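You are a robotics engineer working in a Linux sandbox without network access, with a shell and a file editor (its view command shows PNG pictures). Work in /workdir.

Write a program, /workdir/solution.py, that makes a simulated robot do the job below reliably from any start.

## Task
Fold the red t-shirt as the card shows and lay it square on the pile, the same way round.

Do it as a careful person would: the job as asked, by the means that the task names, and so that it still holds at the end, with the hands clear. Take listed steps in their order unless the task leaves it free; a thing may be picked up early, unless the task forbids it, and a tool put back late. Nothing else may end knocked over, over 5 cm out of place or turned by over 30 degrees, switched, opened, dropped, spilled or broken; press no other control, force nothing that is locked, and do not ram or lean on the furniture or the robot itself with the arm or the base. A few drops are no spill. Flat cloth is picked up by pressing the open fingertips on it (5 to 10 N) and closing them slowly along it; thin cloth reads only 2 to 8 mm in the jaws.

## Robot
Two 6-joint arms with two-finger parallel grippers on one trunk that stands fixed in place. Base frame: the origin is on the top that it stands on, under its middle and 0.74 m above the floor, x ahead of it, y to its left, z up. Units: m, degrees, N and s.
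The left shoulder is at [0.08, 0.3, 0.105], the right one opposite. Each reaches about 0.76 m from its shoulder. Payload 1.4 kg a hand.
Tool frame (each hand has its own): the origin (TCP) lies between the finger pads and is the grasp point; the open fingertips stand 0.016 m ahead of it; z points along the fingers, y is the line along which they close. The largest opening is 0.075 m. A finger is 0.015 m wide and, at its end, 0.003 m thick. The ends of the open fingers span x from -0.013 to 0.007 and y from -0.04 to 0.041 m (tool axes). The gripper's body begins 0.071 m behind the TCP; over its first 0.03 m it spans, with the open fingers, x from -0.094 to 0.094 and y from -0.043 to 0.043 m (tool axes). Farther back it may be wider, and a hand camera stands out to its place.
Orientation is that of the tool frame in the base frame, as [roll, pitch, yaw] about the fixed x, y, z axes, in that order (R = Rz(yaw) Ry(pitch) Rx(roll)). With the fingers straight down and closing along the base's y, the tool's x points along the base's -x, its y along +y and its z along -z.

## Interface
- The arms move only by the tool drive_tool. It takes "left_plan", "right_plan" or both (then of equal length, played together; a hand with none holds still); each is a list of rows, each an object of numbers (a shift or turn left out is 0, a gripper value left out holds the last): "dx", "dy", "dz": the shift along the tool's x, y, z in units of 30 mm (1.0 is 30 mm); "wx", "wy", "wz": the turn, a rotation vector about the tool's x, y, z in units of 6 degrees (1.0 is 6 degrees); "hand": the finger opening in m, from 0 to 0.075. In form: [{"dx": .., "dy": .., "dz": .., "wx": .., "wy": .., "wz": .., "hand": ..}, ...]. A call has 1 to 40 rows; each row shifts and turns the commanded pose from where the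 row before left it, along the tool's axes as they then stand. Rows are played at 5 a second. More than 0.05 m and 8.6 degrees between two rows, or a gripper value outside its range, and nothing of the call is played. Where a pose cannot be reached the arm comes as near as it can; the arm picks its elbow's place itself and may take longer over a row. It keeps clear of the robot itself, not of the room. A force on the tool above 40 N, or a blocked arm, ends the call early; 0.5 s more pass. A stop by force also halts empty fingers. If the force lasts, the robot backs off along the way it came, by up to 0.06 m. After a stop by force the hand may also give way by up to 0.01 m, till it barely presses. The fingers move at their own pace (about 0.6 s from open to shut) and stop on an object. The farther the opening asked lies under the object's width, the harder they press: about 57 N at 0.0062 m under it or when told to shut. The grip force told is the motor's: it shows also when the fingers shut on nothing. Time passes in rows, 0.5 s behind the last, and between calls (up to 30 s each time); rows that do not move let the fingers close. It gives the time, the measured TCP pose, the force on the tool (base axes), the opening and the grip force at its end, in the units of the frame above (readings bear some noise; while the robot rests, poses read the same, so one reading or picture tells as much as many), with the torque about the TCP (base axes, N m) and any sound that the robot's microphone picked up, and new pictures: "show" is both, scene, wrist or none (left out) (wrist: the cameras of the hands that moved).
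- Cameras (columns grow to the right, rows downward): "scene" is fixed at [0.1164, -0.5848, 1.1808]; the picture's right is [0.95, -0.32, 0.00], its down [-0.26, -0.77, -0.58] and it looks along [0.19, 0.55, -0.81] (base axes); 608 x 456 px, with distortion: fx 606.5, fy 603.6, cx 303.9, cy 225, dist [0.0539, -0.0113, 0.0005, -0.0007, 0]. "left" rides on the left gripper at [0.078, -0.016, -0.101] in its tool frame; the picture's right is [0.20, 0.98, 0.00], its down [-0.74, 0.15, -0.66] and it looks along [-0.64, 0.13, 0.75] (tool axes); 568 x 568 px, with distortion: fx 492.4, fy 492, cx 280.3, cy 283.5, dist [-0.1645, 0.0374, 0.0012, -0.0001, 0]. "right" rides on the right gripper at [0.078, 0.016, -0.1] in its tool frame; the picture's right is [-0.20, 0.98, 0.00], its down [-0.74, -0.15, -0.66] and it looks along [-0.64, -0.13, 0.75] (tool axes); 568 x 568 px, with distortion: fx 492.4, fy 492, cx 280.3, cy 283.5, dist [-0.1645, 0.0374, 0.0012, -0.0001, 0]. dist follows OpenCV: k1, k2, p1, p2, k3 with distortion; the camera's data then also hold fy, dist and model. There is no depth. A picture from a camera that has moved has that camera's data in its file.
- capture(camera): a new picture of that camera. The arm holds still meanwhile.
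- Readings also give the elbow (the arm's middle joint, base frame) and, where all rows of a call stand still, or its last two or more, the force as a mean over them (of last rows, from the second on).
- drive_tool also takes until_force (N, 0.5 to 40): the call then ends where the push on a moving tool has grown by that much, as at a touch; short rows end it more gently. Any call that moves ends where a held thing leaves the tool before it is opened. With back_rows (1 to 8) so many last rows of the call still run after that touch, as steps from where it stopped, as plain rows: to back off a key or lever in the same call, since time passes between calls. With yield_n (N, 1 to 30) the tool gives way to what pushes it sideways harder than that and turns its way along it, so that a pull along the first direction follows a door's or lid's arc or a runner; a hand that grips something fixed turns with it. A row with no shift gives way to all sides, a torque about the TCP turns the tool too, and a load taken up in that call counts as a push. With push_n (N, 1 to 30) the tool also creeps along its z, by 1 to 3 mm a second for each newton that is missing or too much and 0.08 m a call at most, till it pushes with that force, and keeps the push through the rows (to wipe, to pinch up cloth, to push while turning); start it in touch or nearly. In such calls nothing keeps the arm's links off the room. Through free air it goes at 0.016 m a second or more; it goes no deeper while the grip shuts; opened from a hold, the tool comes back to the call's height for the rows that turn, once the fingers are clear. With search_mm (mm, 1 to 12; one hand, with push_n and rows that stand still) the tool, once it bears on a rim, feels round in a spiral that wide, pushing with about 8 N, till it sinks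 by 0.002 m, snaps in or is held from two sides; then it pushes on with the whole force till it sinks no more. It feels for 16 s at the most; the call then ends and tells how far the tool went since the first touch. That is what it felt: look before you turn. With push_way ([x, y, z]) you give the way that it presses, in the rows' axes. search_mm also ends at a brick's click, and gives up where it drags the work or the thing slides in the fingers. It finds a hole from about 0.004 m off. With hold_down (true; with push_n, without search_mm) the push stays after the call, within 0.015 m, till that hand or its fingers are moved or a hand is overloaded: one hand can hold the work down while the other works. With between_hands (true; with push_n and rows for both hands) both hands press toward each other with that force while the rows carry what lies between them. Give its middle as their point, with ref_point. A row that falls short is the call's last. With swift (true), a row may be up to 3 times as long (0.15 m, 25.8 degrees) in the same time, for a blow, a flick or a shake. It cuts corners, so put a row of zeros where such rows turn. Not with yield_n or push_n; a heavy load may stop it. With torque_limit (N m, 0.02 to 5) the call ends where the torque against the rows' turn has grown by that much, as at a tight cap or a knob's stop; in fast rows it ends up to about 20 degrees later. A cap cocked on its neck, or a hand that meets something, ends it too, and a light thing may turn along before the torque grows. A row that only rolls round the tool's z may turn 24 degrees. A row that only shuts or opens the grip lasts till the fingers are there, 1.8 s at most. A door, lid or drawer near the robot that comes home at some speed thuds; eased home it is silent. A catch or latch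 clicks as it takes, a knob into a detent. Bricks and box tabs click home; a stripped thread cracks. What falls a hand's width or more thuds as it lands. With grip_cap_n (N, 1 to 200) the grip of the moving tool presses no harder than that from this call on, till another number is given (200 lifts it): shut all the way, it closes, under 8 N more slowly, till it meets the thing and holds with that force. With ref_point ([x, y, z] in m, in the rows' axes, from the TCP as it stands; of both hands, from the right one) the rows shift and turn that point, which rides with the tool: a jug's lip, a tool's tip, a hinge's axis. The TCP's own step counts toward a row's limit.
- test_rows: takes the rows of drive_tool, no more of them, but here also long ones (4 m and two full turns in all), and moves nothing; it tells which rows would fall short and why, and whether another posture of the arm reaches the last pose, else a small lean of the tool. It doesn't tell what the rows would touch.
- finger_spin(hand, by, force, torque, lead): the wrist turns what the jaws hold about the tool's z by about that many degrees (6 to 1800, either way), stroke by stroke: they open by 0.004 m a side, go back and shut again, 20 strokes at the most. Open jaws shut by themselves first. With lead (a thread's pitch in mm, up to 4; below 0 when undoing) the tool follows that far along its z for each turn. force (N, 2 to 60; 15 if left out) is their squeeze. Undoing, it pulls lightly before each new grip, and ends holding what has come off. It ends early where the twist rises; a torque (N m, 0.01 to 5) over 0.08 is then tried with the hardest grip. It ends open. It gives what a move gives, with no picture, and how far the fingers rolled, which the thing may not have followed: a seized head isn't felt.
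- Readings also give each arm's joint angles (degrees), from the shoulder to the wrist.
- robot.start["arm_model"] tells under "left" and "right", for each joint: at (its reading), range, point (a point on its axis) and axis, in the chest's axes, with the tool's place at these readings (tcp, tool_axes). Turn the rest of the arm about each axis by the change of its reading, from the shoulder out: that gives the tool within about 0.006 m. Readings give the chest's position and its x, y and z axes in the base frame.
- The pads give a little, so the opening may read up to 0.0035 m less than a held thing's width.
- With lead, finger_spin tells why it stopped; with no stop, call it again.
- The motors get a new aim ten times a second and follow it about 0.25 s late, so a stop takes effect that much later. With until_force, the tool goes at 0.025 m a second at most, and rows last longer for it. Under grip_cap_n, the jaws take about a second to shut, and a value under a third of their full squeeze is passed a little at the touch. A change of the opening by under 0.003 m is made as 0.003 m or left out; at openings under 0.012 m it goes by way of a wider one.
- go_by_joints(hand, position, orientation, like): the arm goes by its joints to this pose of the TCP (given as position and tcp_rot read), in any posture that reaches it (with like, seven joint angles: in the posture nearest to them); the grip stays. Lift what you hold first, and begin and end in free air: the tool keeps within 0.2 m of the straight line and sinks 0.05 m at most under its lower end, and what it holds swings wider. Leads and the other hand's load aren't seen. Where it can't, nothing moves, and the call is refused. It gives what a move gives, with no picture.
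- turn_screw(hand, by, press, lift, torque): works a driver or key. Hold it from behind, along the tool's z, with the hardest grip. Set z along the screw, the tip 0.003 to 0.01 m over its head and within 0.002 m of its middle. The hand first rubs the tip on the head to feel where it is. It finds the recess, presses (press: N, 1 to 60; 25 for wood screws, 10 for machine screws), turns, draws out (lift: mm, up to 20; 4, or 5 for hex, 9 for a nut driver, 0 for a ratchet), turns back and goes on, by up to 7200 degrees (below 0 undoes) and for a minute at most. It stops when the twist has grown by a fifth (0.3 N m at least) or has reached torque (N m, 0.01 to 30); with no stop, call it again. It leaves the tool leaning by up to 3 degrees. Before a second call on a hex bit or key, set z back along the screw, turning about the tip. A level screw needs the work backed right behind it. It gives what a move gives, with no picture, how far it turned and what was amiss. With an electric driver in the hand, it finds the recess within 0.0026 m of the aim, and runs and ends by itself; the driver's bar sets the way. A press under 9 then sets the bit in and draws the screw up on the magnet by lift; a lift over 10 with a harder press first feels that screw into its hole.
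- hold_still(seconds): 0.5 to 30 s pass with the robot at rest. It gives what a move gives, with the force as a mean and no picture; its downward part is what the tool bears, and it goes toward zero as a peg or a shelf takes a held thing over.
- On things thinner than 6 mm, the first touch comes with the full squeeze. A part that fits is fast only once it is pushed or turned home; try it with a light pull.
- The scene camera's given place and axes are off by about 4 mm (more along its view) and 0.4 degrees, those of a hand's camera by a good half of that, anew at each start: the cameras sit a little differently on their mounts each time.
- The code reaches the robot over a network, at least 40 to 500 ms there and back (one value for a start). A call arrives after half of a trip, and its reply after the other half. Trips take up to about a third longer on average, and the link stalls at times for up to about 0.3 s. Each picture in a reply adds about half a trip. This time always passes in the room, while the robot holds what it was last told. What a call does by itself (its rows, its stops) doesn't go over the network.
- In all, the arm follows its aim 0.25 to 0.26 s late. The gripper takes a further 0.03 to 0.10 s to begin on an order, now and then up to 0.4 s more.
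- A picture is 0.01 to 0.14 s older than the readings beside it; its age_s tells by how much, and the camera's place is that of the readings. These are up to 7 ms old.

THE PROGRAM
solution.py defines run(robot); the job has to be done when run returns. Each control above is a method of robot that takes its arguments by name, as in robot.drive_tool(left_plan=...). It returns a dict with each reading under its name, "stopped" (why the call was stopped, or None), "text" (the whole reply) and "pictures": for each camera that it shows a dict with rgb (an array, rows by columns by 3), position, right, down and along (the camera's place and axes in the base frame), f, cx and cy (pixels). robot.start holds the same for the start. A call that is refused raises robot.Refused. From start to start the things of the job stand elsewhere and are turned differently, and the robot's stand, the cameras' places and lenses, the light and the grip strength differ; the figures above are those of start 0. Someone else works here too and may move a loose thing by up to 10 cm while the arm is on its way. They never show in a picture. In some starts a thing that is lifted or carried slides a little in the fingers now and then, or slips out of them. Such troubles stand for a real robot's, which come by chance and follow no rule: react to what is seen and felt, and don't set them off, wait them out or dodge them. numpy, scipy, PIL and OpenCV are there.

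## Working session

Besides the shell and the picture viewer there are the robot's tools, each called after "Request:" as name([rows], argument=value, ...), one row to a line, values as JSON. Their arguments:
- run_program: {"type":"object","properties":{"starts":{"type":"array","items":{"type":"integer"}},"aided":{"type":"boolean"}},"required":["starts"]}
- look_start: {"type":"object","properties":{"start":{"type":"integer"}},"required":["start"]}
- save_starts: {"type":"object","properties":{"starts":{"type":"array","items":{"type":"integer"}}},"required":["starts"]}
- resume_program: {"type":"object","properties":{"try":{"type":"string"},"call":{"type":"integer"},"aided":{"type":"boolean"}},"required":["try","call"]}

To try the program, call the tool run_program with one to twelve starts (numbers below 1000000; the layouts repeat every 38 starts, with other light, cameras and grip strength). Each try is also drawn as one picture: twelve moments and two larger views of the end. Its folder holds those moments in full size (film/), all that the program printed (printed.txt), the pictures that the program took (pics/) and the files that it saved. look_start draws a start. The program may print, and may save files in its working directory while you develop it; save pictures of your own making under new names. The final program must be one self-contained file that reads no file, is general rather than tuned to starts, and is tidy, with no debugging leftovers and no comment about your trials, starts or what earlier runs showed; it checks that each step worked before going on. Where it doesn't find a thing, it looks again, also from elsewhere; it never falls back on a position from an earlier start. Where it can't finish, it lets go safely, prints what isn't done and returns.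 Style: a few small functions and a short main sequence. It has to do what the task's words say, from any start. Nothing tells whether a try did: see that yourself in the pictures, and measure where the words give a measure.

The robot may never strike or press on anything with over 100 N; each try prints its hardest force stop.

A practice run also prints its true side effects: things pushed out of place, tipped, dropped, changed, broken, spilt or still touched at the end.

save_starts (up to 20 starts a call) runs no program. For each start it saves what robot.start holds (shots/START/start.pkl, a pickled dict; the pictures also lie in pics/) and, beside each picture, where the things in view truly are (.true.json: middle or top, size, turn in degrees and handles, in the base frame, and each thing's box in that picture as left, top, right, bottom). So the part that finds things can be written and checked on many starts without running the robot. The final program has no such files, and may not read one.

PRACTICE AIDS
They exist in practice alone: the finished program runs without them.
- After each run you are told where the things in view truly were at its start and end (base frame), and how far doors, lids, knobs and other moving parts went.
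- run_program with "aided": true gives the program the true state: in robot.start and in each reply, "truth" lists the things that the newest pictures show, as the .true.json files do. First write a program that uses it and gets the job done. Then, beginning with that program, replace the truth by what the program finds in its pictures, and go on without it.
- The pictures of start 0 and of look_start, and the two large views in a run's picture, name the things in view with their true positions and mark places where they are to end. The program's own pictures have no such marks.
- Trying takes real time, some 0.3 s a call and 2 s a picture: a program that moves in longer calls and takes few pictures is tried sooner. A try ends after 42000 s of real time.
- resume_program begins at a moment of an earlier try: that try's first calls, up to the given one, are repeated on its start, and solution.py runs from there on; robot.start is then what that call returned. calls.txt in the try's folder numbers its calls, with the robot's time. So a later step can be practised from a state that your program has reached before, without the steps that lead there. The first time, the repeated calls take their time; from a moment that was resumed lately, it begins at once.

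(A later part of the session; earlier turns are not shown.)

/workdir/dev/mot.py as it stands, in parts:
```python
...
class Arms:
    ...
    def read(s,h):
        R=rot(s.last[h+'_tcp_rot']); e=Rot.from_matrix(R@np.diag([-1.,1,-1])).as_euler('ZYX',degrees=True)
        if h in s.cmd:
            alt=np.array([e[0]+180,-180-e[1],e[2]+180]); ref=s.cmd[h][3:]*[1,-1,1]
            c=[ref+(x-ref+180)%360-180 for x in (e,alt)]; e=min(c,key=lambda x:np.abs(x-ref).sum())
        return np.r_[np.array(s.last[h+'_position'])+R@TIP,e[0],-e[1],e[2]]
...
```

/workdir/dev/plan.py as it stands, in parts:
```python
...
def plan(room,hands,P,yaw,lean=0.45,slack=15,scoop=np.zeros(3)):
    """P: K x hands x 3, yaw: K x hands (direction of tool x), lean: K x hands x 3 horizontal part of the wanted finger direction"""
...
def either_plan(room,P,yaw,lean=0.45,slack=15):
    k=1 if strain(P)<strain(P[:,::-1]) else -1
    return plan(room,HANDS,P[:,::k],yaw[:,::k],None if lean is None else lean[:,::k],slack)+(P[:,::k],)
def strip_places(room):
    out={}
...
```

```bash
cd /workdir/dev; cat see.py; echo ------; cat troom.py; echo -----; cat fk3.py; echo -----; cat sv.py; echo ----; cat tv.py; echo ---; cat lv.py
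```

```text
from plan import *
from scipy import ndimage
FINE=0.002
GRID=np.stack(np.meshgrid(X0-FINE*np.arange(475),Y0-FINE*np.arange(850),[0.],indexing='ij'),-1)[:,:,0].astype(np.float32)
def pixel(v,P):
    d=(P-v['position'])@np.array([v['right'],v['down'],v['along']]).T;x,y=d[...,0]/np.maximum(d[...,2],1e-3),d[...,1]/np.maximum(d[...,2],1e-3)
    k1,k2,p1,p2,_=v['dist'];r=np.minimum(x*x+y*y,1.2);g=1+k1*r+k2*r*r
    return np.stack([v['cx']+v['f']*(x*g+2*p1*x*y+p2*(r+2*x*x)),v['cy']+v['fy']*(y*g+p1*(r+2*y*y)+2*p2*x*y)],-1).astype(np.float32)
def from_above(v,image,z=0.004): return cv2.remap(image,pixel(v,GRID+z*UP),None,cv2.INTER_LINEAR)
def colours(v):
    rgb=cv2.GaussianBlur(v['rgb'],(0,0),0.8).astype(np.float32)+4
    red=np.log(rgb[...,0]/rgb[...,1]);dark=(rgb.max(2)<100)&(np.abs(red)<0.3)&(np.abs(np.log(rgb[...,2]/rgb[...,1]))<0.45)
    lab=cv2.connectedComponents(cv2.morphologyEx(dark.astype(np.uint8),cv2.MORPH_OPEN,np.ones((7,7))))[1]
    robot=np.isin(lab,[k for k in set(lab[-1]) if k]);robot[-1]=True
    robot=cv2.dilate(ndimage.binary_fill_holes(robot).astype(np.uint8),np.ones((9,9)))
    return red,robot==0
def largest(mask):
    n,lab,st,_=cv2.connectedComponentsWithStats(mask.astype(np.uint8));return lab==1+st[1:,4].argmax() if n>1 else mask
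def depth_in(mask,res=FINE):
    d=lambda m:np.maximum(cv2.distanceTransform(m.astype(np.uint8),cv2.DIST_L2,5)-.5,0)
    return (d(mask)-d(~mask))*res
def silhouette(views,z=0.004):
    yes=no=0
    for v in views:
        red,ok=colours(v);m=from_above(v,np.dstack([ok&(red>0.45),ok&(red<=0.45)]).astype(np.float32),z);yes=yes+m[...,0];no=no+m[...,1]
    red=largest(cv2.morphologyEx(((yes>0.5)&(no<0.5)).astype(np.uint8),cv2.MORPH_OPEN,np.ones((2,2))));mask=ndimage.binary_fill_holes(red)
    return dict(mask=mask,holes=mask&(yes<0.5)&(no>0.5),depth=depth_in(mask),views=views)
def sample(M,P): return ndimage.map_coordinates(M,[(X0-P[...,0])/FINE,(Y0-P[...,1])/FINE],order=1,mode='nearest')
def along(corners,step=0.012):
    """points and outward normals along a polyline that runs anticlockwise"""
    C=put((0,0,0),corners);s=np.r_[0,np.cumsum(norm(np.diff(C,axis=0)))];t=np.arange(step/2,s[-1],step)
    f=lambda t:np.stack([np.interp(t,s,c) for c in C.T],-1)
    return f(t),np.cross(unit(f(t+step/2)-f(t-step/2)),UP)
def rim(mask):
    c=max(cv2.findContours(mask.astype(np.uint8),cv2.RETR_EXTERNAL,cv2.CHAIN_APPROX_NONE)[0],key=len)[:,0]
    return ndimage.gaussian_filter1d(np.c_[X0-FINE*c[:,1],Y0-FINE*c[:,0]],1.5,axis=0,mode='wrap')
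def misfit(seen,poses,P,N,cap=0.012):
    e=sample(seen['depth'],put(poses,np.array([P-0.006*N,P+0.006*N])))-np.array([[0.006],[-0.006]])
    return np.minimum(np.abs(e),cap).mean((-1,-2))
def find(seen,outline,near=None):
    P,N=along(outline);C,M=along(rim(seen['mask']),0.01);k=np.linspace(0,len(P)-1,9).astype(int)[1:-1]
    a=(bearing(M)[:,None]-bearing(N[k])).ravel();G=np.c_[np.repeat(C[:,:2],len(k),0),a]
    G[:,:2]-=(turn(UP,a)@np.tile(P[k],(len(C),1))[...,None])[:,:2,0]
    if near is not None: G=np.r_[[near],G[(norm(G[:,:2]-near[:2])<0.1)&(np.abs(wrap(G[:,2]-near[2]))<30)]]
    mid=P.mean(0);P=P-mid;G[:,:2]=put(G,mid)[:,:2];G=G[np.argsort(misfit(seen,G,P,N,0.02))[:12]]
    moves=np.stack(np.meshgrid(*[[0,-1,1]]*3),-1).reshape(-1,3)*[1,1,400]
    for step in np.repeat([.006,.003,.0015,.0007],4):
        T=G[:,None]+step*moves;c=misfit(seen,T,P,N);G=T[np.arange(len(G)),c.argmin(1)]
    g=G[c.min(1).argmin()];return np.r_[put(g,-mid)[:2],wrap(g[2])],c.min()
HEM=[(.11,BODY),(0,BODY),(0,-BODY),(.11,-BODY)]
COLLAR=[(-.04,-.135),(-.012,-.07),(0,-.056),(-.013,-.035),(-.016,0),(-.013,.035),(0,.056),(-.012,.07),(-.04,.135)]
def box(a,b): return [(a/2,-b/2),(a/2,b/2),(-a/2,b/2),(-a/2,-b/2),(a/2,-b/2)]
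------
from plan import *
LY=pickle.load(open('/workdir/tmp/layouts.pkl','rb'));ED=pickle.load(open('/workdir/tmp/edges.pkl','rb'))
def px(p): return np.stack([(Y0-p[...,1])/RES,(X0-p[...,0])/RES],-1)
def true_room(n):
    n%=38;t=LY[n];M=np.zeros(SHAPE,np.uint8);X,Y=np.meshgrid(X0-RES*np.arange(SHAPE[0]),Y0-RES*np.arange(SHAPE[1]),indexing='ij');H=np.zeros(SHAPE,np.float32)
    M[((X-Y)/2**.5>ED[n][1]) if n in ED else (X<-0.05)|(X>0.66)]=1
    def f(pose,a,b,v,z):
        r=[px(put(pose,[(s*a/2,u*b/2) for s,u in((1,1),(1,-1),(-1,-1),(-1,1))])).round().astype(np.int32)];cv2.fillPoly(M,r,v);cv2.fillPoly(H,r,z)
    for k,v,z in(('folded blue t-shirt',2,.045),('folded yellow t-shirt',2,.045),('folding card',3,.1),('wash basket',3,.09)):
        if k in t: o=t[k];f(o['centre'][:2]+[o['yaw']],*o['size'][:2],v,z)
    M[np.hypot(X,Y)<0.05]=3
    for s in(1,-1): f((.06,.3*s,0),.07,.2,4,.01);M[np.hypot(X-.06,Y-.3*s)<0.05]=3
    d=lambda m:cv2.distanceTransform(m.astype(np.uint8),cv2.DIST_L2,5)*RES
    return dict(clear=d(M==0)-d(M>0),height=H,cls=M)
def draw(room,polys,scale=1.45):
    im=np.array([[220,220,220],[120,90,40],[60,120,220],[30,30,30],[110,110,110]],np.uint8)[room['cls']]
    for P,col in polys: cv2.polylines(im,[px(P).round().astype(np.int32)],True,col)
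    return cv2.resize(im[20:200,50:260],None,fx=scale,fy=scale)
if __name__=='__main__':
    from util import mont
    ims=[];lab=[]
    for n in [28,6,31,10,25,0,5,16,29,4,33,9,12,18,11]:
        room=true_room(n);polys=[];t=time.time();print(n,end=' ');room['strips']=strip_places(room)
        print(*['%d:%.0f'%(g[2],c) for c,g in room['strips'].values()],end=' ')
        (s,o),(c,g)=min(room['strips'].items(),key=lambda x:x[1][0]);polys.append((put(g,half_outline(s)),(255,0,0)))
        for order,col in((1,(0,160,0)),(-1,(200,0,200))):
            c,g,pl,path=flat_place(room,order);T=TEE.copy();T[T[:,0]<-.4,0]+=pl;polys.append((put(g,T),col));print('| flat %.0f %d %.2f'%(c,g[2],pl),end=' ')
        c,g,path=open_place(room,.44,.28);polys.append((put(g,[(0,.16),(0,-.16),(-.28,-.22),(-.28,.22)]),(0,0,255)));print('| open %.0f %d'%(c,g[2]))
        ims.append(draw(room,polys));lab.append(n)
    print(time.time()-t);mont(ims,5,'/workdir/tmp/t.png',lab)
-----
# dry run with ideal silhouettes
import sys; sys.path.insert(0,'/workdir/dev')
from fake import *
import job,troom
from see import *
S={}
def synth(poly):
    m=np.zeros(GRID.shape[:2],np.uint8);cv2.fillPoly(m,[(np.stack([Y0-poly[:,1],X0-poly[:,0]],-1)/FINE).round().astype(np.int32)],1);m=m>0
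    return dict(mask=m,holes=m&False,depth=depth_in(m),views=[])
def hook(name,f):
    g=getattr(job,name)
    def w(*a,**k): r=g(*a,**k);f(r,a);return r
    setattr(job,name,w)
def s1(r,a):
    g=open_place(a[1],.44,.28)[1];C=put(g,[(0,.16),(0,-.16),(-.28,-.22),(-.28,.22),(-.2,0)]);S['poly']=C[:4];S['C']=C[[1,0,3,2,4]] if S['flip'] else C
def s2(r,a): T=TEE.copy();T[T[:,0]<-.4,0]+=r[1];S['poly']=put(r[0],T)
def s3(r,a): T=TEE.copy();T[:,1]=r[1]*np.minimum(r[1]*T[:,1],STRIP);S['poly']=put(r[0],T)
def s4(r,a): T=TEE.copy();T[:,1]=np.clip(T[:,1],-STRIP,STRIP);S['poly']=put(r,T)
def s5(r,a): S['poly']=put(r,box(.22,.18))
for n,f in zip(('open_by_tips','lay_by_hem','turn_over','fold_second','fold_hem'),(s1,s2,s3,s4,s5)): hook(n,f)
sv=job.survey;job.silhouette=lambda V:synth(S['poly'])
tr=job.truth;job.truth=lambda A:S['C'] if 'C' in S else tr(A)
note=Arms.note
def quiet(s,*a,**k): s.quiet=True;note(s,*a,**k)
Arms.note=quiet;Arms.save=lambda s:0
for a in sys.argv[1:]:
    n=int(a.rstrip('f'));S.clear();S['flip']=a[-1]=='f';d=f'/tmp/fake/000_start{n}';os.makedirs(d,exist_ok=True);os.chdir(d)
    sp=importlib.util.spec_from_file_location('sol','/workdir/solution.py');m=importlib.util.module_from_spec(sp);sp.loader.exec_module(m)
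    F=Fake(n);print('START',a);m.run(F);print('time',F.t)
-----
from see import *
from util import mont
import sys
def groups(run):
    L=pickle.load(open(f'/workdir/runs/{run}/log.pkl','rb'));G=[[]]
    for l in L:
        if l[0]=='view': G[-1]+=[c for k,c in l[1]['pictures'].items() if k!='scene']
        elif l[0]!='park' and G[-1]: G.append([])
    return [g for g in G if len(g)>1]
def photo(views,z=0.004):
    t=w=0
    for v in views:
        d=np.minimum(cv2.distanceTransform(np.pad(colours(v)[1].astype(np.uint8),1),cv2.DIST_L2,3)[1:-1,1:-1],150)/150
        k=from_above(v,d,z)[...,None]**4;t=t+from_above(v,v['rgb'],z)*k;w=w+k
    return (t/(w+1e-9)).astype(np.uint8)
def show(seen,polys=(),dots=(),z=0.004,crop=(0.66,0.02,0.5,-0.34),scale=1.25):
    im=cv2.resize(photo(seen['views'],z),None,fx=scale,fy=scale);f=lambda P:(np.stack([Y0-P[...,1],X0-P[...,0]],-1)/FINE*scale+(scale-1)/2).round().astype(np.int32)
    if seen.get('mask') is not None and seen['mask'].any(): cv2.polylines(im,[f(rim(seen['mask']))],True,(255,255,0))
    for P in polys: cv2.polylines(im,[f(np.asarray(P))],False,(0,255,255))
    for p in dots: cv2.circle(im,tuple(map(int,f(np.asarray(p)))),3,(0,0,255),-1)
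    (c0,r0),(c1,r1)=f(np.array([[crop[0],crop[2]],[crop[1],crop[3]]]));return im[r0:r1,c0:c1]
if __name__=='__main__':
    ims=[];lab=[]
    for run in('009_start18','009_start34','010_start34','011_start18','009_start3','009_start49'):
        t=time.time();s=silhouette(groups(run)[-1]);t1=time.time();a,c=find(s,HEM);b,d=find(s,COLLAR);print(run,t1-t,time.time()-t1,s['holes'].sum())
        ims.append(show(s,[put(a,HEM),put(b,COLLAR)]));lab.append('%s %.1f %.1f'%(run,c*1e3,d*1e3))
    mont(ims,3,'/workdir/tmp/t.png',lab)
----
from util import *
import sys
def mosaic(V,xr=(0.05,0.7),yr=(-0.35,0.45),res=0.001):
    out=None
    for v in V:
        lab=cv2.connectedComponents((cv2.blur(v['rgb'],(5,5)).astype(int).max(2)<95).astype(np.uint8)&(np.ptp(cv2.blur(v['rgb'],(5,5)).astype(int),axis=2)<25))[1]
        f=cv2.dilate(np.isin(lab,[k for k in set(lab[-1]) if k]).astype(np.uint8),np.ones((21,21)))
        d=cv2.distanceTransform(np.pad(1-f,1),cv2.DIST_L2,3)[1:-1,1:-1]
        t=top(v,xr,yr,res,0.003,0).astype(float);w=top({**v,'rgb':np.minimum(d,120)},xr,yr,res,0.003,0)[...,None]**4
        out=(t*w,w) if out is None else (out[0]+t*w,out[1]+w)
    im=(out[0]/(out[1]+1e-6)).astype(np.uint8)
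    for x in np.arange(-1,1,.05):
        for y in np.arange(-1,1,.05): cv2.circle(im,(int(round((yr[1]-y)/res)),int(round((xr[1]-x)/res))),1+(abs(round(x*20))%2==0 and abs(round(y*20))%2==0),(0,255,255),-1)
    return im
if __name__=='__main__':
    res=float(sys.argv[1]);cols=int(sys.argv[2]);ims=[];lab=[]
    for run in sys.argv[3:]:
        L=pickle.load(open(f'/workdir/runs/{run}/log.pkl','rb'));G=[[]]
        for l in L:
            if l[0]=='view': G[-1]+=[c for k,c in l[1]['pictures'].items() if k!='scene']
            elif l[0]!='park' and G[-1]: G.append([])
        for k,V in enumerate(g for g in G if len(g)>1): ims.append(mosaic(V,res=res));lab.append(f'{run} {k}')
    mont(ims,cols,'/workdir/tmp/t.png',lab)
---
# lv.py run size cols idx:cam ...
from util import *
import sys
L=pickle.load(open(f'/workdir/runs/{sys.argv[1]}/log.pkl','rb'));sz=int(sys.argv[2]);ims=[];lab=[]
if len(sys.argv)<5: print([(i,l[0],''.join(k[0] for k in l[1]['pictures'])) for i,l in enumerate(L)]);sys.exit()
for a in sys.argv[4:]:
    i,c=int(a[:-1]),{'l':'left','r':'right','s':'scene'}[a[-1]]
    im=L[i][1]['pictures'][c]['rgb'];ims.append(cv2.resize(im,(sz,sz*im.shape[0]//im.shape[1]),interpolation=cv2.INTER_AREA));lab.append(a+' '+L[i][0])
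mont(ims,int(sys.argv[3]),'/workdir/tmp/t.png',lab)
```

```bash
cd /workdir/dev; python3 - <<'E'
s=open('plan.py').read()
old="    return plan(room,HANDS,P[:,::k],yaw[:,::k],None if lean is None else lean[:,::k],slack)+(P[:,::k],)\n"
assert old in s
s=s.replace(old,"    return plan(room,HANDS,P[:,::k],np.full(P.shape[:2],yaw),lean,slack)\n")
open('plan.py','w').write(s)
E
cat fake.py; time python3 fk3.py 18 16f 11 34f 26 3f 7 13f 21 17f 8 15f 2>&1 | grep -E "START|plan|SELF|ARMS|LIMIT|UNRE|rror|time" | tr '\n' ' ' | sed 's/START/\nSTART/g' | tr -s ' '
```

```text
# kinematic stand-in: python3 fake.py start
import sys,os,importlib.util; sys.path.insert(0,'/workdir/dev')
from lib import *
import lib
lib.fit=lambda V:{h:np.zeros(15) for h in HANDS}
class Refused(Exception): pass
class Fake:
    Refused=Refused
    def __init__(s,n):
        s.start=pickle.load(open(f'/workdir/shots/{n%38}/start.pkl','rb')); s.t=0
        s.p={h:(np.array(s.start[h+'_position']),Rot.from_euler('xyz',s.start[h+'_tcp_rot'],degrees=True).as_matrix()) for h in HANDS}; s.o={h:0.075 for h in HANDS}
        s.T=list(pickle.load(open('/workdir/tmp/layouts.pkl','rb'))[n%38].values()); s.start['truth']=s.T
    def reply(s,txt='',pics=()):
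        r=dict(time_s=s.t,stopped=None,text=txt,pictures={k:s.start['pictures'][k] for k in pics},truth=s.T)
        for h in HANDS:
            p,R=s.p[h];q,m=ik(h,p+R@TIP,R);g=SIDE[h];j=q*[-g,1,1,1,g,-g]+[0,0,0,0,90,0]
            r.update({h+'_joint angles':np.insert(j,2,0).tolist(),h+'_position':p.tolist(),h+'_contact_force':[0,0,0],h+'_opening':s.o[h]})
        return r
    def drive_tool(s,left_plan=None,right_plan=None,swift=False,show='none',**k):
        P={h:p for h,p in zip(HANDS,(left_plan,right_plan)) if p}; txt=set()
        for i in range(len(list(P.values())[0])):
            for h in P:
                w=P[h][i];p,R=s.p[h];d=np.array([w.get(a,0) for a in('dx','dy','dz')])*.03;a=np.array([w.get(a,0) for a in('wx','wy','wz')])*6.
                if np.linalg.norm(d)>0.05*(1+2*swift) or np.linalg.norm(a)>8.6*(1+2*swift): raise Refused(f'row {i} {h} {d} {a}')
                s.p[h]=(p+R@d,R@turn(a,1));s.o[h]=w.get('hand',s.o[h])
            B=[]
            for h in HANDS:
                q,m=ik(h,s.p[h][0]+s.p[h][1]@TIP,s.p[h][1]);B.append(balls(h,q))
                if m<-0.5: txt.add(h+' LIMIT')
                if selfgap(B[-1])<0: txt.add(h+' SELF')
            if gap(*B)<0: txt.add('ARMS')
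            s.t+=0.2
        s.t+=0.7
        return s.reply('\n'.join(txt),{'none':[],'scene':['scene'],'wrist':list(P),'both':list(P)+['scene']}[show])
if __name__=='__main__':
  for n in map(int,sys.argv[1:]):
    d=f'/tmp/fake/000_start{n}';os.makedirs(d,exist_ok=True);os.chdir(d)
    sp=importlib.util.spec_from_file_location('sol','/workdir/solution.py');m=importlib.util.module_from_spec(sp);sp.loader.exec_module(m)
    F=Fake(n);m.run(F);print('start',n,'time',F.t)

START 18 plan 9.5 plan 4.1 plan 1.5 plan 9.0 plans 6.5 47.2 1.1 41.9 time 211.59999999999732 
START 16f plan 23.7 plan 4.1 plan 3.1 plan 1.5 plan 9.0 plans 4.2 52.8 0.8 48.9 time 240.29999999999606 
START 11 plan 27.1 plan 1.8 plan 0.9 plan 9.0 plans 2.1 207.2 1.3 55.3 time 217.59999999999698 
START 34f plan 4.3 48 lay t=89.6 real=0 rows=26S l[46, 114, 6] e[2, 1, -4] F[0, 0, 0] o0.0 r[155, -149, 6] e[0, 1, 0] F[0, 0, 0] o0.0 left SELF 49 let go t=91.7 real=0 rows=7S l[18, 103, 106] e[0, -1, 0] F[0, 0, 0] o0.035 r[127, -161, 106] e[1, -1, 0] F[0, 0, 0] o0.035 left SELF plan 1.7 plan 0.9 plan 0.8 plan 8.3 plans 126.4 439.5 14.4 120.2 time 246.89999999999569 
START 26 plan 9.6 plan 2.3 plan 0.9 plan 70.5 84 down t=168.0 real=0 rows=7S l[318, 239, 0] e[-15, 7, -21] F[0, 0, 0] o0.035 r[444, 167, 0] e[-16, -8, -45] F[0, 0, 0] o0.035 ARMS 85 close t=169.3 real=0 rows=3 l[318, 239, 25] e[3, 1, 6] F[0, 0, 0] o0.0 r[444, 167, 25] e[-1, 2, 12] F[0, 0, 0] o0.0 ARMS plans 43.4 5.1 40.4 5.5 time 213.59999999999724 
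START 3f plan 14.5 48 lay t=89.0 real=0 rows=26S l[46, 114, 6] e[1, 2, -5] F[0, 0, 0] o0.0 r[155, -149, 6] e[1, 1, 0] F[0, 0, 0] o0.0 left SELF 49 let go t=91.1 real=0 rows=7S l[18, 103, 106] e[0, 0, 0] F[0, 0, 0] o0.035 r[127, -161, 106] e[1, -1, 0] F[0, 0, 0] o0.035 left SELF plan 3.1 plan 1.9 plan 1.5 plan 11.4 99 raise t=197.5 real=0 rows=10 l[180, 77, 179] e[-2, 5, -1] F[0, 0, 0] o0.0 r[315, 22, 179] e[2, 5, -2] F[0, 0, 0] o0.0 ARMS plans 10.3 65.3 0.6 56.8 time 240.69999999999604 
START 7 plan 9.9 plan 4.1 plan 1.4 plan 12.6 86 raise t=170.4 real=0 rows=10S l[180, 93, 179] e[0, 2, 1] F[0, 0, 0] o0.0 r[315, 36, 179] e[1, 6, -2] F[0, 0, 0] o0.0 ARMS plans 9.6 50.8 0.4 42.5 time 212.79999999999725 
START 13f plan 7.4 48 lay t=89.2 real=0 rows=26S l[46, 114, 6] e[2, 2, -4] F[0, 0, 0] o0.0 r[155, -149, 6] e[0, 1, -1] F[0, 0, 0] o0.0 left SELF 49 let go t=91.3 real=0 rows=7S l[18, 103, 106] e[0, 0, 0] F[0, 0, 0] o0.035 r[127, -161, 106] e[1, -1, 0] F[0, 0, 0] o0.035 left SELF plan 4.1 plan 3.1 plan 1.4 plan 12.6 99 raise t=199.3 real=0 rows=10S l[180, 93, 179] e[0, 2, 1] F[0, 0, 0] o0.0 r[315, 36, 179] e[1, 6, -2] F[0, 0, 0] o0.0 ARMS plans 10.2 62.7 0.5 53.9 time 241.299999999996 
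START 21 plan 9.9 plan 4.1 plan 1.5 plan 9.0 plans 10.5 52.4 0.6 44.4 time 212.59999999999727 
START 17f plan 27.0 48 lay t=89.0 real=0 rows=24 l[24, 114, 6] e[0, -3, 0] F[0, 0, 0] o0.0 r[167, -132, 6] e[0, 0, 0] F[0, 0, 0] o0.0 left SELF 49 let go t=91.1 real=0 rows=7S l[-2, 99, 106] e[0, -1, 0] F[0, 0, 0] o0.035 r[141, -147, 106] e[0, 0, -1] F[0, 0, 0] o0.035 left SELF ARMS plan 5.1 plan 5.3 plan 1.5 plan 9.3 plans 12.1 69.8 0.8 58.1 time 240.49999999999605 
START 8 plan 9.9 plan 4.1 plan 1.4 plan 9.5 plans 6.7 43.9 0.5 38.8 time 214.19999999999717 
START 15f plan 7.6 48 lay t=91.0 real=0 rows=26S l[46, 114, 6] e[1, 3, -5] F[0, 0, 0] o0.0 r[155, -149, 6] e[1, 1, -1] F[0, 0, 0] o0.0 left SELF 49 let go t=93.1 real=0 rows=7S l[18, 103, 106] e[-1, 0, -1] F[0, 0, 0] o0.035 r[127, -161, 106] e[1, 0, 0] F[0, 0, 0] o0.035 left SELF plan 4.1 plan 3.1 plan 1.4 plan 9.0 plans 6.3 39.3 0.4 34.8 time 243.4999999999959 
real	1m15.704s
user	1m14.202s
sys	0m1.712s
```

Request:
run_program(starts=[18,16,11,26,7,13], aided=true)

```text
start 18: the program ran to its end; ended at 282 s after 116 calls; force stops 0; side effects: none; picture: runs/012_start18/film.png
truly, at the start (base frame, m): red t-shirt middle [0.259, 0.064, 0.028], its own corners (two of the hem, then the upper outer ends) [[0.298, 0.012, 0.002], [0.328, 0.099, 0.002], [0.319, 0.139, 0.001], [0.245, -0.028, 0.001]], the middle of its top edge [0.191, 0.141, 0.002], 20% lying open; folded blue t-shirt middle [0.54, 0.375, 0.031], turned 49.0 degrees; folded yellow t-shirt middle [0.534, 0.389, 0.01], turned 46.0 degrees; folding card middle [0.31, 0.651, 0.133], turned 46.0 degrees
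truly, at the end (base frame, m): red t-shirt middle [0.53, 0.344, 0.057], its own corners (two of the hem, then the upper outer ends) [[0.494, 0.286, 0.025], [0.431, 0.39, 0.043], [0.477, 0.286, 0.032], [0.454, 0.297, 0.031]], the middle of its top edge [0.506, 0.479, 0.043], 26% lying open; folded blue t-shirt middle [0.54, 0.375, 0.031], turned 49.0 degrees; folded yellow t-shirt middle [0.534, 0.389, 0.01], turned 46.0 degrees
, 303, 201] e[-6, -4, -3] F[1, -1, 2] o0.0746 r[253, -297, 206] e[5, 7, -3] F[1, 0, 1] o0.0749 hardest press of base, trunk or arm so far: 101 N
102 view    t=249.0 real=2 rows=8S l[252, 102, 341] e[-2, -4, -4] F[-2, 0, -4] o0.0746 hardest press of base, trunk or arm so far: 101 N
103 view    t=250.3 real=1 rows=3 l[374, 119, 319] e[-3, -6, -4] F[-1, 0, -1] o0.0746 hardest press of base, trunk or arm so far: 101 N
104 park    t=252.6 real=1 rows=8S l[248, 303, 201] e[-4, -5, 0] F[0, 0, 0] o0.0746 hardest press of base, trunk or arm so far: 101 N
105 view    t=254.9 real=2 rows=8S r[247, -99, 351] e[0, 3, -8] F[-1, -1, -4] o0.0749 hardest press of base, trunk or arm so far: 101 N
106 view    t=256.2 real=1 rows=3 r[370, -115, 329] e[2, 8, -5] F[-2, 1, -2] o0.0749 hardest press of base, trunk or arm so far: 101 N
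107 park    t=258.5 real=1 rows=8S r[253, -297, 206] e[4, 7, 0] F[2, 2, 3] o0.0749 hardest press of base, trunk or arm so far: 101 N
   truth [380, 79, 42] [314, 197, 22] [399, 109, 6] [400, 173, 7] [230, 290, 21] 0.3 0.064
   packet [ 0.303  0.168 72.589] 7.2 [0.106 0.108] [-0.113 -0.049] [0.096 0.116] [ 0.011 -0.188]
   plans 6.6 47.3 6.9 45.7
108 hover   t=260.6 real=2 rows=6S l[236, 189, 102] e[-6, -6, -3] F[2, 1, 2] o0.0596 hardest press of base, trunk or arm so far: 101 N
109 down    t=262.3 real=17 rows=5 l[236, 189, 2] e[-7, -5, 1] F[0, 3, 20] o0.0596 hardest press of base, trunk or arm so far: 101 N
110 close   t=264.2 real=39 rows=3 l[236, 189, 27] e[-6, -7, -1] F[2, 1, -2] o0.005 hardest press of base, trunk or arm so far: 101 N
111 lift    t=267.1 real=60 rows=11 l[303, 168, 240] e[-8, -1, -1] F[-1, -1, -3] o0.0049 hardest press of base, trunk or arm so far: 101 N
112 carry   t=269.7 real=45 rows=9 l[474, 300, 245] e[-5, -4, -9] F[-4, -1, -5] o0.0049 hardest press of base, trunk or arm so far: 101 N
113 lay     t=273.4 real=89 rows=15S l[586, 428, 61] e[-7, -11, -4] F[-8, -5, 0] o0.0048 hardest press of base, trunk or arm so far: 101 N
114 let go  t=275.5 real=35 rows=6S l[606, 450, 161] e[-4, -8, -12] F[-4, -1, -2] o0.0398 hardest press of base, trunk or arm so far: 101 N
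115 view    t=278.8 real=8 rows=13S l[477, 453, 300] e[-2, -7, -5] F[-1, 1, -3] o0.0748 hardest press of base, trunk or arm so far: 101 N
116 view    t=282.0 real=3 rows=11S l[504, 282, 300] e[-5, -5, -4] F[0, -1, -1] o0.0748 hardest press of base, trunk or arm so far: 101 N
   truth [494, 286, 25] [431, 390, 43] [477, 286, 32] [454, 297, 31] [506, 479, 43] 0.26 0.111

start 16: the program ran to its end; ended at 287 s after 116 calls; force stops 0; side effects: none; picture: runs/012_start16/film.png
truly, at the start (base frame, m): red t-shirt middle [0.309, 0.195, 0.028], its own corners (two of the hem, then the upper outer ends) [[0.361, 0.155, 0.002], [0.366, 0.247, 0.002], [0.347, 0.284, 0.001], [0.321, 0.102, 0.001]], the middle of its top edge [0.223, 0.25, 0.002], 21% lying open; folded blue t-shirt middle [0.448, 0.417, 0.031], turned 45.0 degrees; folded yellow t-shirt middle [0.446, 0.431, 0.01], turned 42.0 degrees; folding card middle [0.297, 0.652, 0.133], turned 40.0 degrees
truly, at the end (base frame, m): red t-shirt middle [0.471, 0.355, 0.044], its own corners (two of the hem, then the upper outer ends) [[0.393, 0.349, 0.061], [0.403, 0.342, 0.057], [0.435, 0.344, 0.07], [0.502, 0.325, 0.001]], the middle of its top edge [0.397, 0.226, 0.002], 27% lying open; folded blue t-shirt middle [0.404, 0.45, 0.031], turned 43.0 degrees; folded yellow t-shirt middle [0.444, 0.442, 0.01], turned 35.0 degrees; folding card middle [0.297, 0.652, 0.133], turned 40.0 degrees
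0.0023
86 fold    t=212.1 real=25 rows=5S l[300, 103, 8] e[4, -6, 11] F[2, -1, 4] o0.0029 r[219, -56, 8] e[0, 2, 3] F[0, -2, 3] o0.0023
87 let go  t=214.5 real=39 rows=5S l[272, 114, 108] e[0, 1, -1] F[-4, 1, -3] o0.0299 r[191, -45, 108] e[1, 1, 3] F[-1, -1, -3] o0.0302
   truth [327, -81, 2] [191, -95, 4] [278, 188, 41] [384, 113, 1] [260, 314, 2] 0.56 0.048
   strip [ 0.281  0.325 75.984] 6.8 [-0.462  0.082  0.   ] [-0.377 -0.145  0.   ] [-0.029 -0.031  0.   ]
   plan 15.4
95 hover   t=232.4 real=3 rows=14S l[108, -93, 100] e[-3, -1, 0] F[0, -3, 1] o0.0302 r[318, -58, 100] e[-5, -2, -2] F[0, 0, 0] o0.0304
96 down    t=234.2 real=13 rows=5 l[108, -93, 0] e[-5, -2, 6] F[-1, -2, 8] o0.0302 r[318, -58, 0] e[0, 0, 2] F[2, 0, 12] o0.0304 left hand out of reach, approached as far as the arm can: row 5 (row 5: the arm would meet the robot's body; short by 0.015 m and 2.0 degrees)
97 close   t=240.3 real=92 rows=3 l[108, -93, 25] e[2, 3, -12] F[0, 1, -1] o0.0029 r[318, -58, 25] e[-8, -9, -21] F[-2, -2, 0] o0.0038
98 raise   t=243.2 real=36 rows=10 l[154, 93, 170] e[0, 1, -9] F[1, -2, 1] o0.0029 r[354, 87, 135] e[-3, -4, -35] F[3, 3, 1] o0.0038
99 fold    t=246.0 real=45 rows=10 l[201, 279, 18] e[2, 5, -4] F[0, -2, 2] o0.0029 r[390, 232, 18] e[0, 1, -12] F[-2, -2, 6] o0.0035
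100 let go  t=248.1 real=40 rows=6S l[208, 308, 118] e[-2, 5, -2] F[0, 2, -2] o0.0299 r[397, 261, 118] e[-4, -6, -45] F[6, 6, 2] o0.0296
   truth [419, 244, 15] [286, 278, 18] [293, 243, 27] [421, 209, 1] [227, 345, 2] 0.31 0.067
   packet [ 0.257  0.237 95.891] 7.7 [ 0.04  -0.013] [-0.111 -0.013] [-0.017  0.092] [ 0.003 -0.154]
   plans 5.4 56.1 0.4 49.0
108 hover   t=265.8 real=2 rows=6S l[392, 251, 102] e[8, 2, -7] F[-2, 1, -1] o0.06
109 down    t=267.5 real=16 rows=5 l[392, 251, 2] e[2, 7, 2] F[2, -2, 15] o0.0597
110 close   t=269.6 real=39 rows=3 l[392, 251, 27] e[-4, 7, -2] F[0, 0, 0] o0.0038
111 lift    t=272.7 real=54 rows=12 l[257, 237, 240] e[-4, -1, -5] F[1, 1, -2] o0.0038
112 carry   t=276.3 real=69 rows=14 l[519, 488, 245] e[1, -1, 0] F[-5, -2, -4] o0.0035
113 lay     t=280.0 real=55 rows=15S l[398, 367, 61] e[1, 2, 4] F[-1, 0, 0] o0.0035
114 let go  t=282.2 real=24 rows=6S l[377, 346, 161] e[1, 2, -1] F[-2, 0, -3] o0.0397
115 view    t=283.9 real=2 rows=5 l[375, 485, 300] e[2, -5, 2] F[-3, 0, -5] o0.0745
116 view    t=286.8 real=2 rows=11S l[425, 320, 300] e[1, -1, -9] F[0, 0, 1] o0.0745
   truth [393, 349, 61] [403, 342, 57] [435, 344, 70] [502, 325, 1] [397, 226, 2] 0.27 0.096

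start 11: the program ran to its end; ended at 251 s after 103 calls; force stops 4, the hardest at 54 N; side effects: none; picture: runs/012_start11/film.png
truly, at the start (base frame, m): red t-shirt middle [0.224, -0.164, 0.028], its own corners (two of the hem, then the upper outer ends) [[0.159, -0.154, 0.002], [0.198, -0.237, 0.002], [0.232, -0.26, 0.001], [0.17, -0.088, 0.001]], the middle of its top edge [0.325, -0.172, 0.002], 20% lying open; wash basket middle [0.545, 0.37, 0.043], turned -88.0 degrees; folding card middle [0.471, -0.475, 0.133], turned -93.0 degrees; folded blue t-shirt middle [0.189, -0.544, 0.031], turned -115.0 degrees; folded yellow t-shirt middle [0.193, -0.55, 0.01], turned -118.0 degrees
truly, at the end (base frame, m): red t-shirt middle [0.228, -0.435, 0.053], its own corners (two of the hem, then the upper outer ends) [[0.252, -0.454, 0.047], [0.219, -0.543, 0.05], [0.237, -0.337, 0.027], [0.163, -0.442, 0.006]], the middle of its top edge [0.189, -0.354, 0.004], 17% lying open; folded blue t-shirt middle [0.155, -0.534, 0.031], turned -93.0 degrees; folded yellow t-shirt middle [0.171, -0.554, 0.01], turned -115.0 degrees; wash basket middle [0.545, 0.37, 0.043], turned -88.0 degrees
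o0.0745 stopped in row 6 (left hand): the force on the tool passed its limit at 40 N (the readings are from after the stop) (hand on the other arm); the commanded pose is now the measured one
   truth [398, -164, 16] [471, -198, 40] [580, -158, 4] [510, -228, 5] [478, -23, 2] 0.35 0.052
   strip [2.06000e-01 1.10000e-01 1.34086e+02] 8.8 [-0.389  0.198  0.   ] [-0.456 -0.077  0.   ] [-0.267 -0.051  0.   ]
   plan 86.8
81 hover   t=203.8 real=3 rows=14S l[557, -165, 100] e[9, -5, 12] F[-5, 5, -1] o0.0301 r[336, -286, 100] e[-10, 0, -5] F[-2, 1, 0] o0.0304
82 down    t=205.8 real=14 rows=5S l[557, -165, 0] e[13, -13, 10] F[-3, 4, 6] o0.0301 r[336, -286, 0] e[-6, -3, 2] F[-2, 0, 14] o0.0304
83 close   t=208.2 real=30 rows=3S l[557, -165, 25] e[8, -9, 2] F[5, -5, 0] o0.0035 r[336, -286, 25] e[-5, -1, -3] F[0, 1, -2] o0.0
84 raise   t=209.8 real=16 rows=4S l[508, -115, 68] e[8, -11, 11] F[3, -3, 0] o0.0035 r[311, -260, 41] e[-10, -2, -6] F[-2, 0, -1] o0.0
85 fold    t=211.3 real=16 rows=4S l[459, -64, 18] e[7, -14, 9] F[-2, 2, 1] o0.0035 r[285, -233, 18] e[-8, -4, -3] F[2, 0, 1] o0.0
86 let go  t=213.3 real=20 rows=5S l[438, -43, 118] e[7, -9, 8] F[-5, 3, -3] o0.0304 r[264, -212, 118] e[-11, -3, -6] F[-2, 0, -1] o0.0301
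   truth [398, -163, 15] [474, -275, 11] [471, -46, 31] [510, -228, 5] [455, -8, 2] 0.34 0.062
   packet [  0.395  -0.172 112.123] 7.4 [ 0.132 -0.092] [-0.131 -0.008] [-0.038  0.151] [ 0.079 -0.136]
   plans 2.4 40.9 4.5 42.1
94 hover   t=230.7 real=2 rows=7S r[280, -219, 102] e[-8, -3, -6] F[1, 0, 3] o0.0598
95 down    t=232.4 real=8 rows=5 r[281, -219, 2] e[-10, -2, 1] F[-4, -1, 20] o0.0598
96 close   t=234.1 real=18 rows=3 r[280, -219, 27] e[-9, -5, -4] F[-1, -1, -3] o0.0024
97 lift    t=237.1 real=28 rows=11 r[395, -172, 240] e[-9, 2, -10] F[-2, 0, -5] o0.0021
98 carry   t=240.4 real=43 rows=13S r[231, -454, 245] e[2, 2, -2] F[1, 1, -3] o0.0021
99 lay     t=242.3 real=29 rows=15S r[159, -608, 61] e[66, 132, 118] F[-1, 1, -1] o0.0021 stopped in row 6 (right hand): the force on the tool passed its limit at 40 N (the readings are from after the stop); the commanded pose is now the measured one
100 let go  t=245.9 real=50 rows=13S r[147, -635, 161] e[-1, 1, 3] F[0, -1, 0] o0.0403
101 view    t=248.2 real=2 rows=8S r[242, -459, 300] e[-2, 0, -1] F[-1, -3, 4] o0.0749
102 view    t=251.0 real=3 rows=10S r[89, -540, 300] e[-2, 5, -3] F[2, -2, 2] o0.0749
   truth [252, -454, 47] [219, -543, 50] [237, -337, 27] [163, -442, 6] [189, -354, 4] 0.17 0.159

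start 26: the program ran to its end; ended at 263 s after 104 calls; force stops 0; side effects: none; picture: runs/012_start26/film.png
truly, at the start (base frame, m): red t-shirt middle [0.231, -0.242, 0.028], its own corners (two of the hem, then the upper outer ends) [[0.166, -0.233, 0.002], [0.206, -0.315, 0.002], [0.239, -0.338, 0.001], [0.176, -0.166, 0.001]], the middle of its top edge [0.332, -0.25, 0.002], 21% lying open; wash basket middle [0.545, 0.32, 0.043], turned -88.0 degrees; folding card middle [0.56, -0.577, 0.133], turned -87.0 degrees; folded blue t-shirt middle [0.202, -0.588, 0.031], turned -109.0 degrees; folded yellow t-shirt middle [0.208, -0.596, 0.01], turned -112.0 degrees
truly, at the end (base frame, m): red t-shirt middle [0.229, -0.503, 0.035], its own corners (two of the hem, then the upper outer ends) [[0.303, -0.47, 0.002], [0.163, -0.659, 0.051], [0.22, -0.458, 0.03], [0.162, -0.443, 0.029]], the middle of its top edge [0.223, -0.361, 0.002], 31% lying open; folded blue t-shirt middle [0.202, -0.589, 0.031], turned -109.0 degrees; folded yellow t-shirt middle [0.208, -0.597, 0.01], turned -112.0 degrees; wash basket middle [0.545, 0.32, 0.043], turned -88.0 degrees
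al=24 rows=7 l[409, 107, 23] e[-1, -2, -3] F[4, -2, 0] o0.0043 r[297, -104, 101] e[5, 3, -1] F[3, 2, 1] o0.0032
74 fold    t=186.9 real=23 rows=7 l[389, 117, 8] e[-3, -3, 1] F[2, -2, 1] o0.0043 r[196, -50, 8] e[8, 8, 2] F[1, -2, 2] o0.0032
75 let go  t=193.5 real=60 rows=5S l[363, 131, 108] e[-4, -2, -3] F[-3, 1, -2] o0.0302 r[169, -35, 108] e[-2, 0, -2] F[0, -1, -2] o0.0302
   truth [234, 112, 21] [391, 141, 2] [200, -57, 33] [255, -87, 22] [165, -151, 2] 0.42 0.036
   strip [   0.145   -0.236 -114.047] 5.9 [-0.432  0.093  0.   ] [-0.445 -0.092  0.   ] [-0.067 -0.064  0.   ]
   plan 12.9
83 hover   t=211.5 real=3 rows=13 l[254, 194, 100] e[0, -1, -2] F[0, 1, 2] o0.0351 r[389, 119, 100] e[-3, -1, 0] F[-6, -6, -2] o0.0351
84 down    t=213.4 real=11 rows=5S l[254, 194, 0] e[0, 0, 7] F[-2, 3, 20] o0.0348 r[389, 119, 0] e[0, -1, 1] F[3, 5, 9] o0.0348
85 close   t=215.9 real=46 rows=3 l[254, 194, 25] e[0, -2, 1] F[-1, 0, -3] o0.0027 r[389, 119, 25] e[-2, 2, 1] F[-4, -6, -2] o0.0043
86 raise   t=218.4 real=52 rows=8S l[186, 41, 150] e[0, 1, -4] F[0, 1, -2] o0.0027 r[323, -27, 144] e[1, -1, -1] F[3, 3, 2] o0.0041
87 fold    t=220.8 real=47 rows=8 l[117, -112, 18] e[-2, -2, 2] F[1, 3, 0] o0.0027 r[258, -174, 18] e[-2, -1, 0] F[3, 2, 0] o0.0041
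88 let go  t=222.8 real=32 rows=5S l[105, -139, 118] e[1, -2, 3] F[0, -1, 0] o0.0346 r[245, -202, 118] e[0, -1, -2] F[2, 0, -1] o0.0351
   truth [97, -82, 2] [251, -151, 22] [205, -71, 27] [253, -110, 15] [154, -156, 2] 0.23 0.047
   packet [ 1.87000e-01 -1.15000e-01 -1.23565e+02] 6.0 [ 0.081 -0.067] [-0.11   0.058] [0.01 0.12] [ 0.061 -0.096]
   plans 43.5 5.1 40.4 5.5
96 hover   t=240.7 real=2 rows=5S r[272, -171, 102] e[0, -1, -4] F[-2, -1, -1] o0.0599
97 down    t=242.5 real=11 rows=5 r[272, -171, 2] e[-1, -1, 1] F[1, 1, 13] o0.0597
98 close   t=244.7 real=40 rows=3 r[272, -171, 27] e[-1, 3, 0] F[0, -1, -2] o0.0065
99 lift    t=247.7 real=53 rows=11 r[187, -115, 240] e[0, -2, 0] F[0, -1, -3] o0.0065
100 carry   t=252.4 real=94 rows=20S r[235, -493, 245] e[-3, 1, -8] F[1, 3, -4] o0.0057
101 lay     t=256.2 real=98 rows=15S r[179, -654, 61] e[0, 5, -2] F[1, 5, 0] o0.0054
102 let go  t=258.2 real=39 rows=5S r[169, -683, 161] e[-1, 3, -2] F[0, -5, 2] o0.0394
103 view    t=260.0 real=3 rows=5S r[258, -505, 300] e[5, 3, -1] F[0, -2, 1] o0.0745
104 view    t=262.9 real=3 rows=10S r[102, -581, 300] e[-2, 6, -1] F[-1, 0, -1] o0.0745
   truth [303, -470, 2] [163, -659, 51] [220, -458, 30] [162, -443, 29] [223, -361, 2] 0.31 0.086

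start 7: the program crashed; ended at 86 s after 41 calls; force stops 0; side effects: none; picture: runs/012_start7/film.png
truly, at the start (base frame, m): red t-shirt middle [0.363, 0.13, 0.028], its own corners (two of the hem, then the upper outer ends) [[0.384, 0.068, 0.002], [0.44, 0.14, 0.002], [0.446, 0.181, 0.001], [0.319, 0.048, 0.001]], the middle of its top edge [0.325, 0.225, 0.002], 21% lying open; folded blue t-shirt middle [0.622, 0.33, 0.031], turned 41.0 degrees; folded yellow t-shirt middle [0.624, 0.346, 0.01], turned 39.0 degrees; folding card middle [0.316, 0.602, 0.133], turned 64.0 degrees
truly, at the end (base frame, m): red t-shirt middle [0.244, 0.125, 0.015], its own corners (two of the hem, then the upper outer ends) [[0.377, 0.059, 0.002], [0.355, 0.128, 0.002], [0.17, 0.337, 0.02], [0.181, 0.048, 0.014]], the middle of its top edge [0.308, 0.167, 0.002], 37% lying open; folded blue t-shirt middle [0.622, 0.33, 0.031], turned 41.0 degrees; folded yellow t-shirt middle [0.624, 0.346, 0.01], turned 39.0 degrees
 l[188, 341, 106] e[31, -8, -75] F[1, 0, 0] o0.0451 r[147, 32, 106] e[9, -2, -81] F[2, 3, 0] o0.0445 left hand out of reach, approached as far as the arm can: row 2 (row 2: the arm would meet the robot's body; short by 0.02 m and 3.0 degrees)
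   truth [377, 59, 2] [355, 128, 2] [170, 337, 20] [181, 48, 14] [308, 167, 2] 0.37 0.054
   face up True 0 1 1
   flat 20 [ 0.5   0.15 22.5 ] 0
   plan 135.5
40 hover   t=85.6 real=3 rows=12S l[348, 105, 100] e[1, 2, -7] F[2, 0, 1] o0.0301 r[358, 74, 100] e[-1, -2, 4] F[-4, -4, -2] o0.0301
UNREACHABLE right [0.358 0.074 0.03 ] -3.605644230506357
UNREACHABLE right [0.358 0.074 0.002] -3.605644230506357
UNREACHABLE right [0.358 0.074 0.   ] -3.605644230506357
Traceback (most recent call last):
  File "solution.py", line 13, in run
    g,pleat=lay_by_hem(A,room,C[:2]*[1,1,0],mid,e1);seen=survey(A);truth(A)
            ~~~~~~~~~~^^^^^^^^^^^^^^^^^^^^^^^^^^^^^
  File "/workdir/dev/job.py", line 49, in lay_by_hem
    lay(A,*hang_plan(room,P0,np.full(2,bearing(u if edge else n)),narrowed(path,0.285 if edge else 0.255),15),0.035 if edge else 0.03);return g,pleat
    ~~~^^^^^^^^^^^^^^^^^^^^^^^^^^^^^^^^^^^^^^^^^^^^^^^^^^^^^^^^^^^^^^^^^^^^^^^^^^^^^^^^^^^^^^^^^^^^^^^^^^^^^^^^^^^^^^^^^^^^^^^^^^^^^^^
  File "/workdir/dev/job.py", line 32, in lay
    pinch(A,HANDS,P,R,o);follow(A,HANDS,P[2:4],R[2:4],0.2,'lift');print('   lag %.3f'%(norm(P[3,0]-P[3,1])-span(A)))
    ~~~~~^^^^^^^^^^^^^^^
  File "/workdir/dev/job.py", line 18, in pinch
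    A.go(step(hands,P[1]+0.03*UP,R[1],v=0.2),step(hands,P[1]+0.002*UP,R[1],n=2),step(hands,P[1],R[1],n=1,press=force),tag='down',show='wrist')
    ~~~~^^^^^^^^^^^^^^^^^^^^^^^^^^^^^^^^^^^^^^^^^^^^^^^^^^^^^^^^^^^^^^^^^^^^^^^^^^^^^^^^^^^^^^^^^^^^^^^^^^^^^^^^^^^^^^^^^^^^^^^^^^^^^^^^^^^^^^
  File "/workdir/dev/lib.py", line 112, in go
    s.last=s.r.drive_tool(**{h+'_plan':rows[h][k:k+40] for h in used},show=show if k+40>=N else 'none',**kw)
           ~~~~~~~~~~~~~~^^^^^^^^^^^^^^^^^^^^^^^^^^^^^^^^^^^^^^^^^^^^^^^^^^^^^^^^^^^^^^^^^^^^^^^^^^^^^^^^^^^
Refused: row 4 steps farther than a row can; nothing moved

start 13: the program ran to its end; ended at 285 s after 116 calls; force stops 0; side effects: none; picture: runs/012_start13/film.png
truly, at the start (base frame, m): red t-shirt middle [0.286, 0.159, 0.028], its own corners (two of the hem, then the upper outer ends) [[0.294, 0.094, 0.002], [0.363, 0.155, 0.002], [0.376, 0.193, 0.001], [0.228, 0.086, 0.001]], the middle of its top edge [0.265, 0.259, 0.002], 20% lying open; folded blue t-shirt middle [0.585, 0.397, 0.031], turned 29.0 degrees; folded yellow t-shirt middle [0.588, 0.409, 0.01], turned 26.0 degrees; folding card middle [0.42, 0.69, 0.133], turned 41.0 degrees
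truly, at the end (base frame, m): red t-shirt middle [0.572, 0.384, 0.061], its own corners (two of the hem, then the upper outer ends) [[0.486, 0.426, 0.048], [0.527, 0.442, 0.05], [0.506, 0.4, 0.064], [0.584, 0.388, 0.054]], the middle of its top edge [0.566, 0.507, 0.043], 28% lying open; folded blue t-shirt middle [0.585, 0.397, 0.031], turned 29.0 degrees; folded yellow t-shirt middle [0.588, 0.409, 0.01], turned 26.0 degrees; folding card middle [0.42, 0.69, 0.133], turned 41.0 degrees
 t=211.7 real=29 rows=6S l[250, 133, 8] e[3, -1, 3] F[3, -2, 2] o0.0022 r[211, -26, 8] e[2, 0, 1] F[1, 3, 3] o0.0037
87 let go  t=213.8 real=28 rows=5S l[223, 144, 108] e[-2, 1, -3] F[-3, 0, -3] o0.0352 r[183, -14, 108] e[-1, 0, 0] F[-2, 0, -2] o0.0348
   truth [233, -111, 14] [186, -103, 5] [347, 161, 16] [257, 153, 23] [304, 278, 2] 0.52 0.042
   strip [ 0.317  0.298 69.165] 4.6 [-0.451  0.084  0.   ] [-0.439 -0.081  0.   ] [-0.027 -0.039  0.   ]
   plan 21.4
95 hover   t=232.1 real=4 rows=12S l[95, -92, 100] e[-1, -3, -2] F[0, 6, -2] o0.0352 r[224, -128, 100] e[-6, -2, -1] F[-1, -2, -1] o0.0348
96 down    t=234.0 real=14 rows=5 l[95, -92, 0] e[-1, -1, 3] F[2, -3, 12] o0.0352 r[224, -128, 0] e[-1, 0, 2] F[3, 0, 11] o0.0348
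97 close   t=235.8 real=32 rows=3 l[95, -92, 25] e[-1, 0, -5] F[0, 1, -2] o0.0019 r[224, -128, 25] e[-2, 2, 1] F[-2, -1, -1] o0.0022
98 raise   t=237.1 real=17 rows=9S l[163, 86, 169] e[-55, -149, -106] F[0, -3, 0] o0.0019 r[290, 45, 164] e[-53, -139, -94] F[2, 2, 0] o0.0022 left hand out of reach, approached as far as the arm can: row 2 (row 2: the arm would meet the other arm; short by 0.009 m and 3.0 degrees)
99 fold    t=240.9 real=53 rows=15 l[231, 265, 18] e[2, -3, -5] F[1, -1, 2] o0.0019 r[355, 217, 18] e[-5, -1, 2] F[-5, -7, -1] o0.0022
100 let go  t=243.1 real=25 rows=6S l[241, 293, 118] e[4, -1, -5] F[0, 1, -2] o0.0348 r[366, 245, 118] e[-2, 2, 3] F[6, 6, 1] o0.0352
   truth [353, 209, 15] [310, 225, 16] [353, 172, 9] [264, 156, 20] [301, 283, 2] 0.27 0.063
   packet [ 0.27   0.179 65.005] 6.6 [ 0.108 -0.028] [-0.11  0.03] [0.087 0.094] [-0.074 -0.108]
   plans 10.1 62.7 0.5 53.9
108 hover   t=261.2 real=2 rows=5S l[351, 141, 102] e[0, -3, -5] F[-5, 2, -3] o0.0599
109 down    t=263.0 real=19 rows=5 l[351, 141, 2] e[-1, -4, 2] F[0, 0, 14] o0.0596
110 close   t=265.2 real=53 rows=3 l[351, 141, 27] e[-7, -3, -3] F[-1, 0, -1] o0.0078
111 lift    t=268.1 real=84 rows=11 l[270, 179, 240] e[-1, 3, -5] F[1, -1, 0] o0.0074
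112 carry   t=272.5 real=99 rows=18 l[672, 445, 245] e[2, -7, -26] F[-8, -4, -4] o0.007
113 lay     t=276.3 real=90 rows=15S l[524, 363, 61] e[9, -4, 0] F[5, 2, 0] o0.007
114 let go  t=278.3 real=34 rows=5S l[498, 348, 161] e[4, -3, -8] F[0, -1, 0] o0.04
115 view    t=281.6 real=5 rows=12S l[520, 473, 300] e[6, -2, -12] F[3, 0, 3] o0.0751
116 view    t=284.6 real=3 rows=11S l[552, 303, 300] e[6, 0, -13] F[4, 1, 3] o0.0751
   truth [486, 426, 48] [527, 442, 50] [506, 400, 64] [584, 388, 54] [566, 507, 43] 0.28 0.097
```

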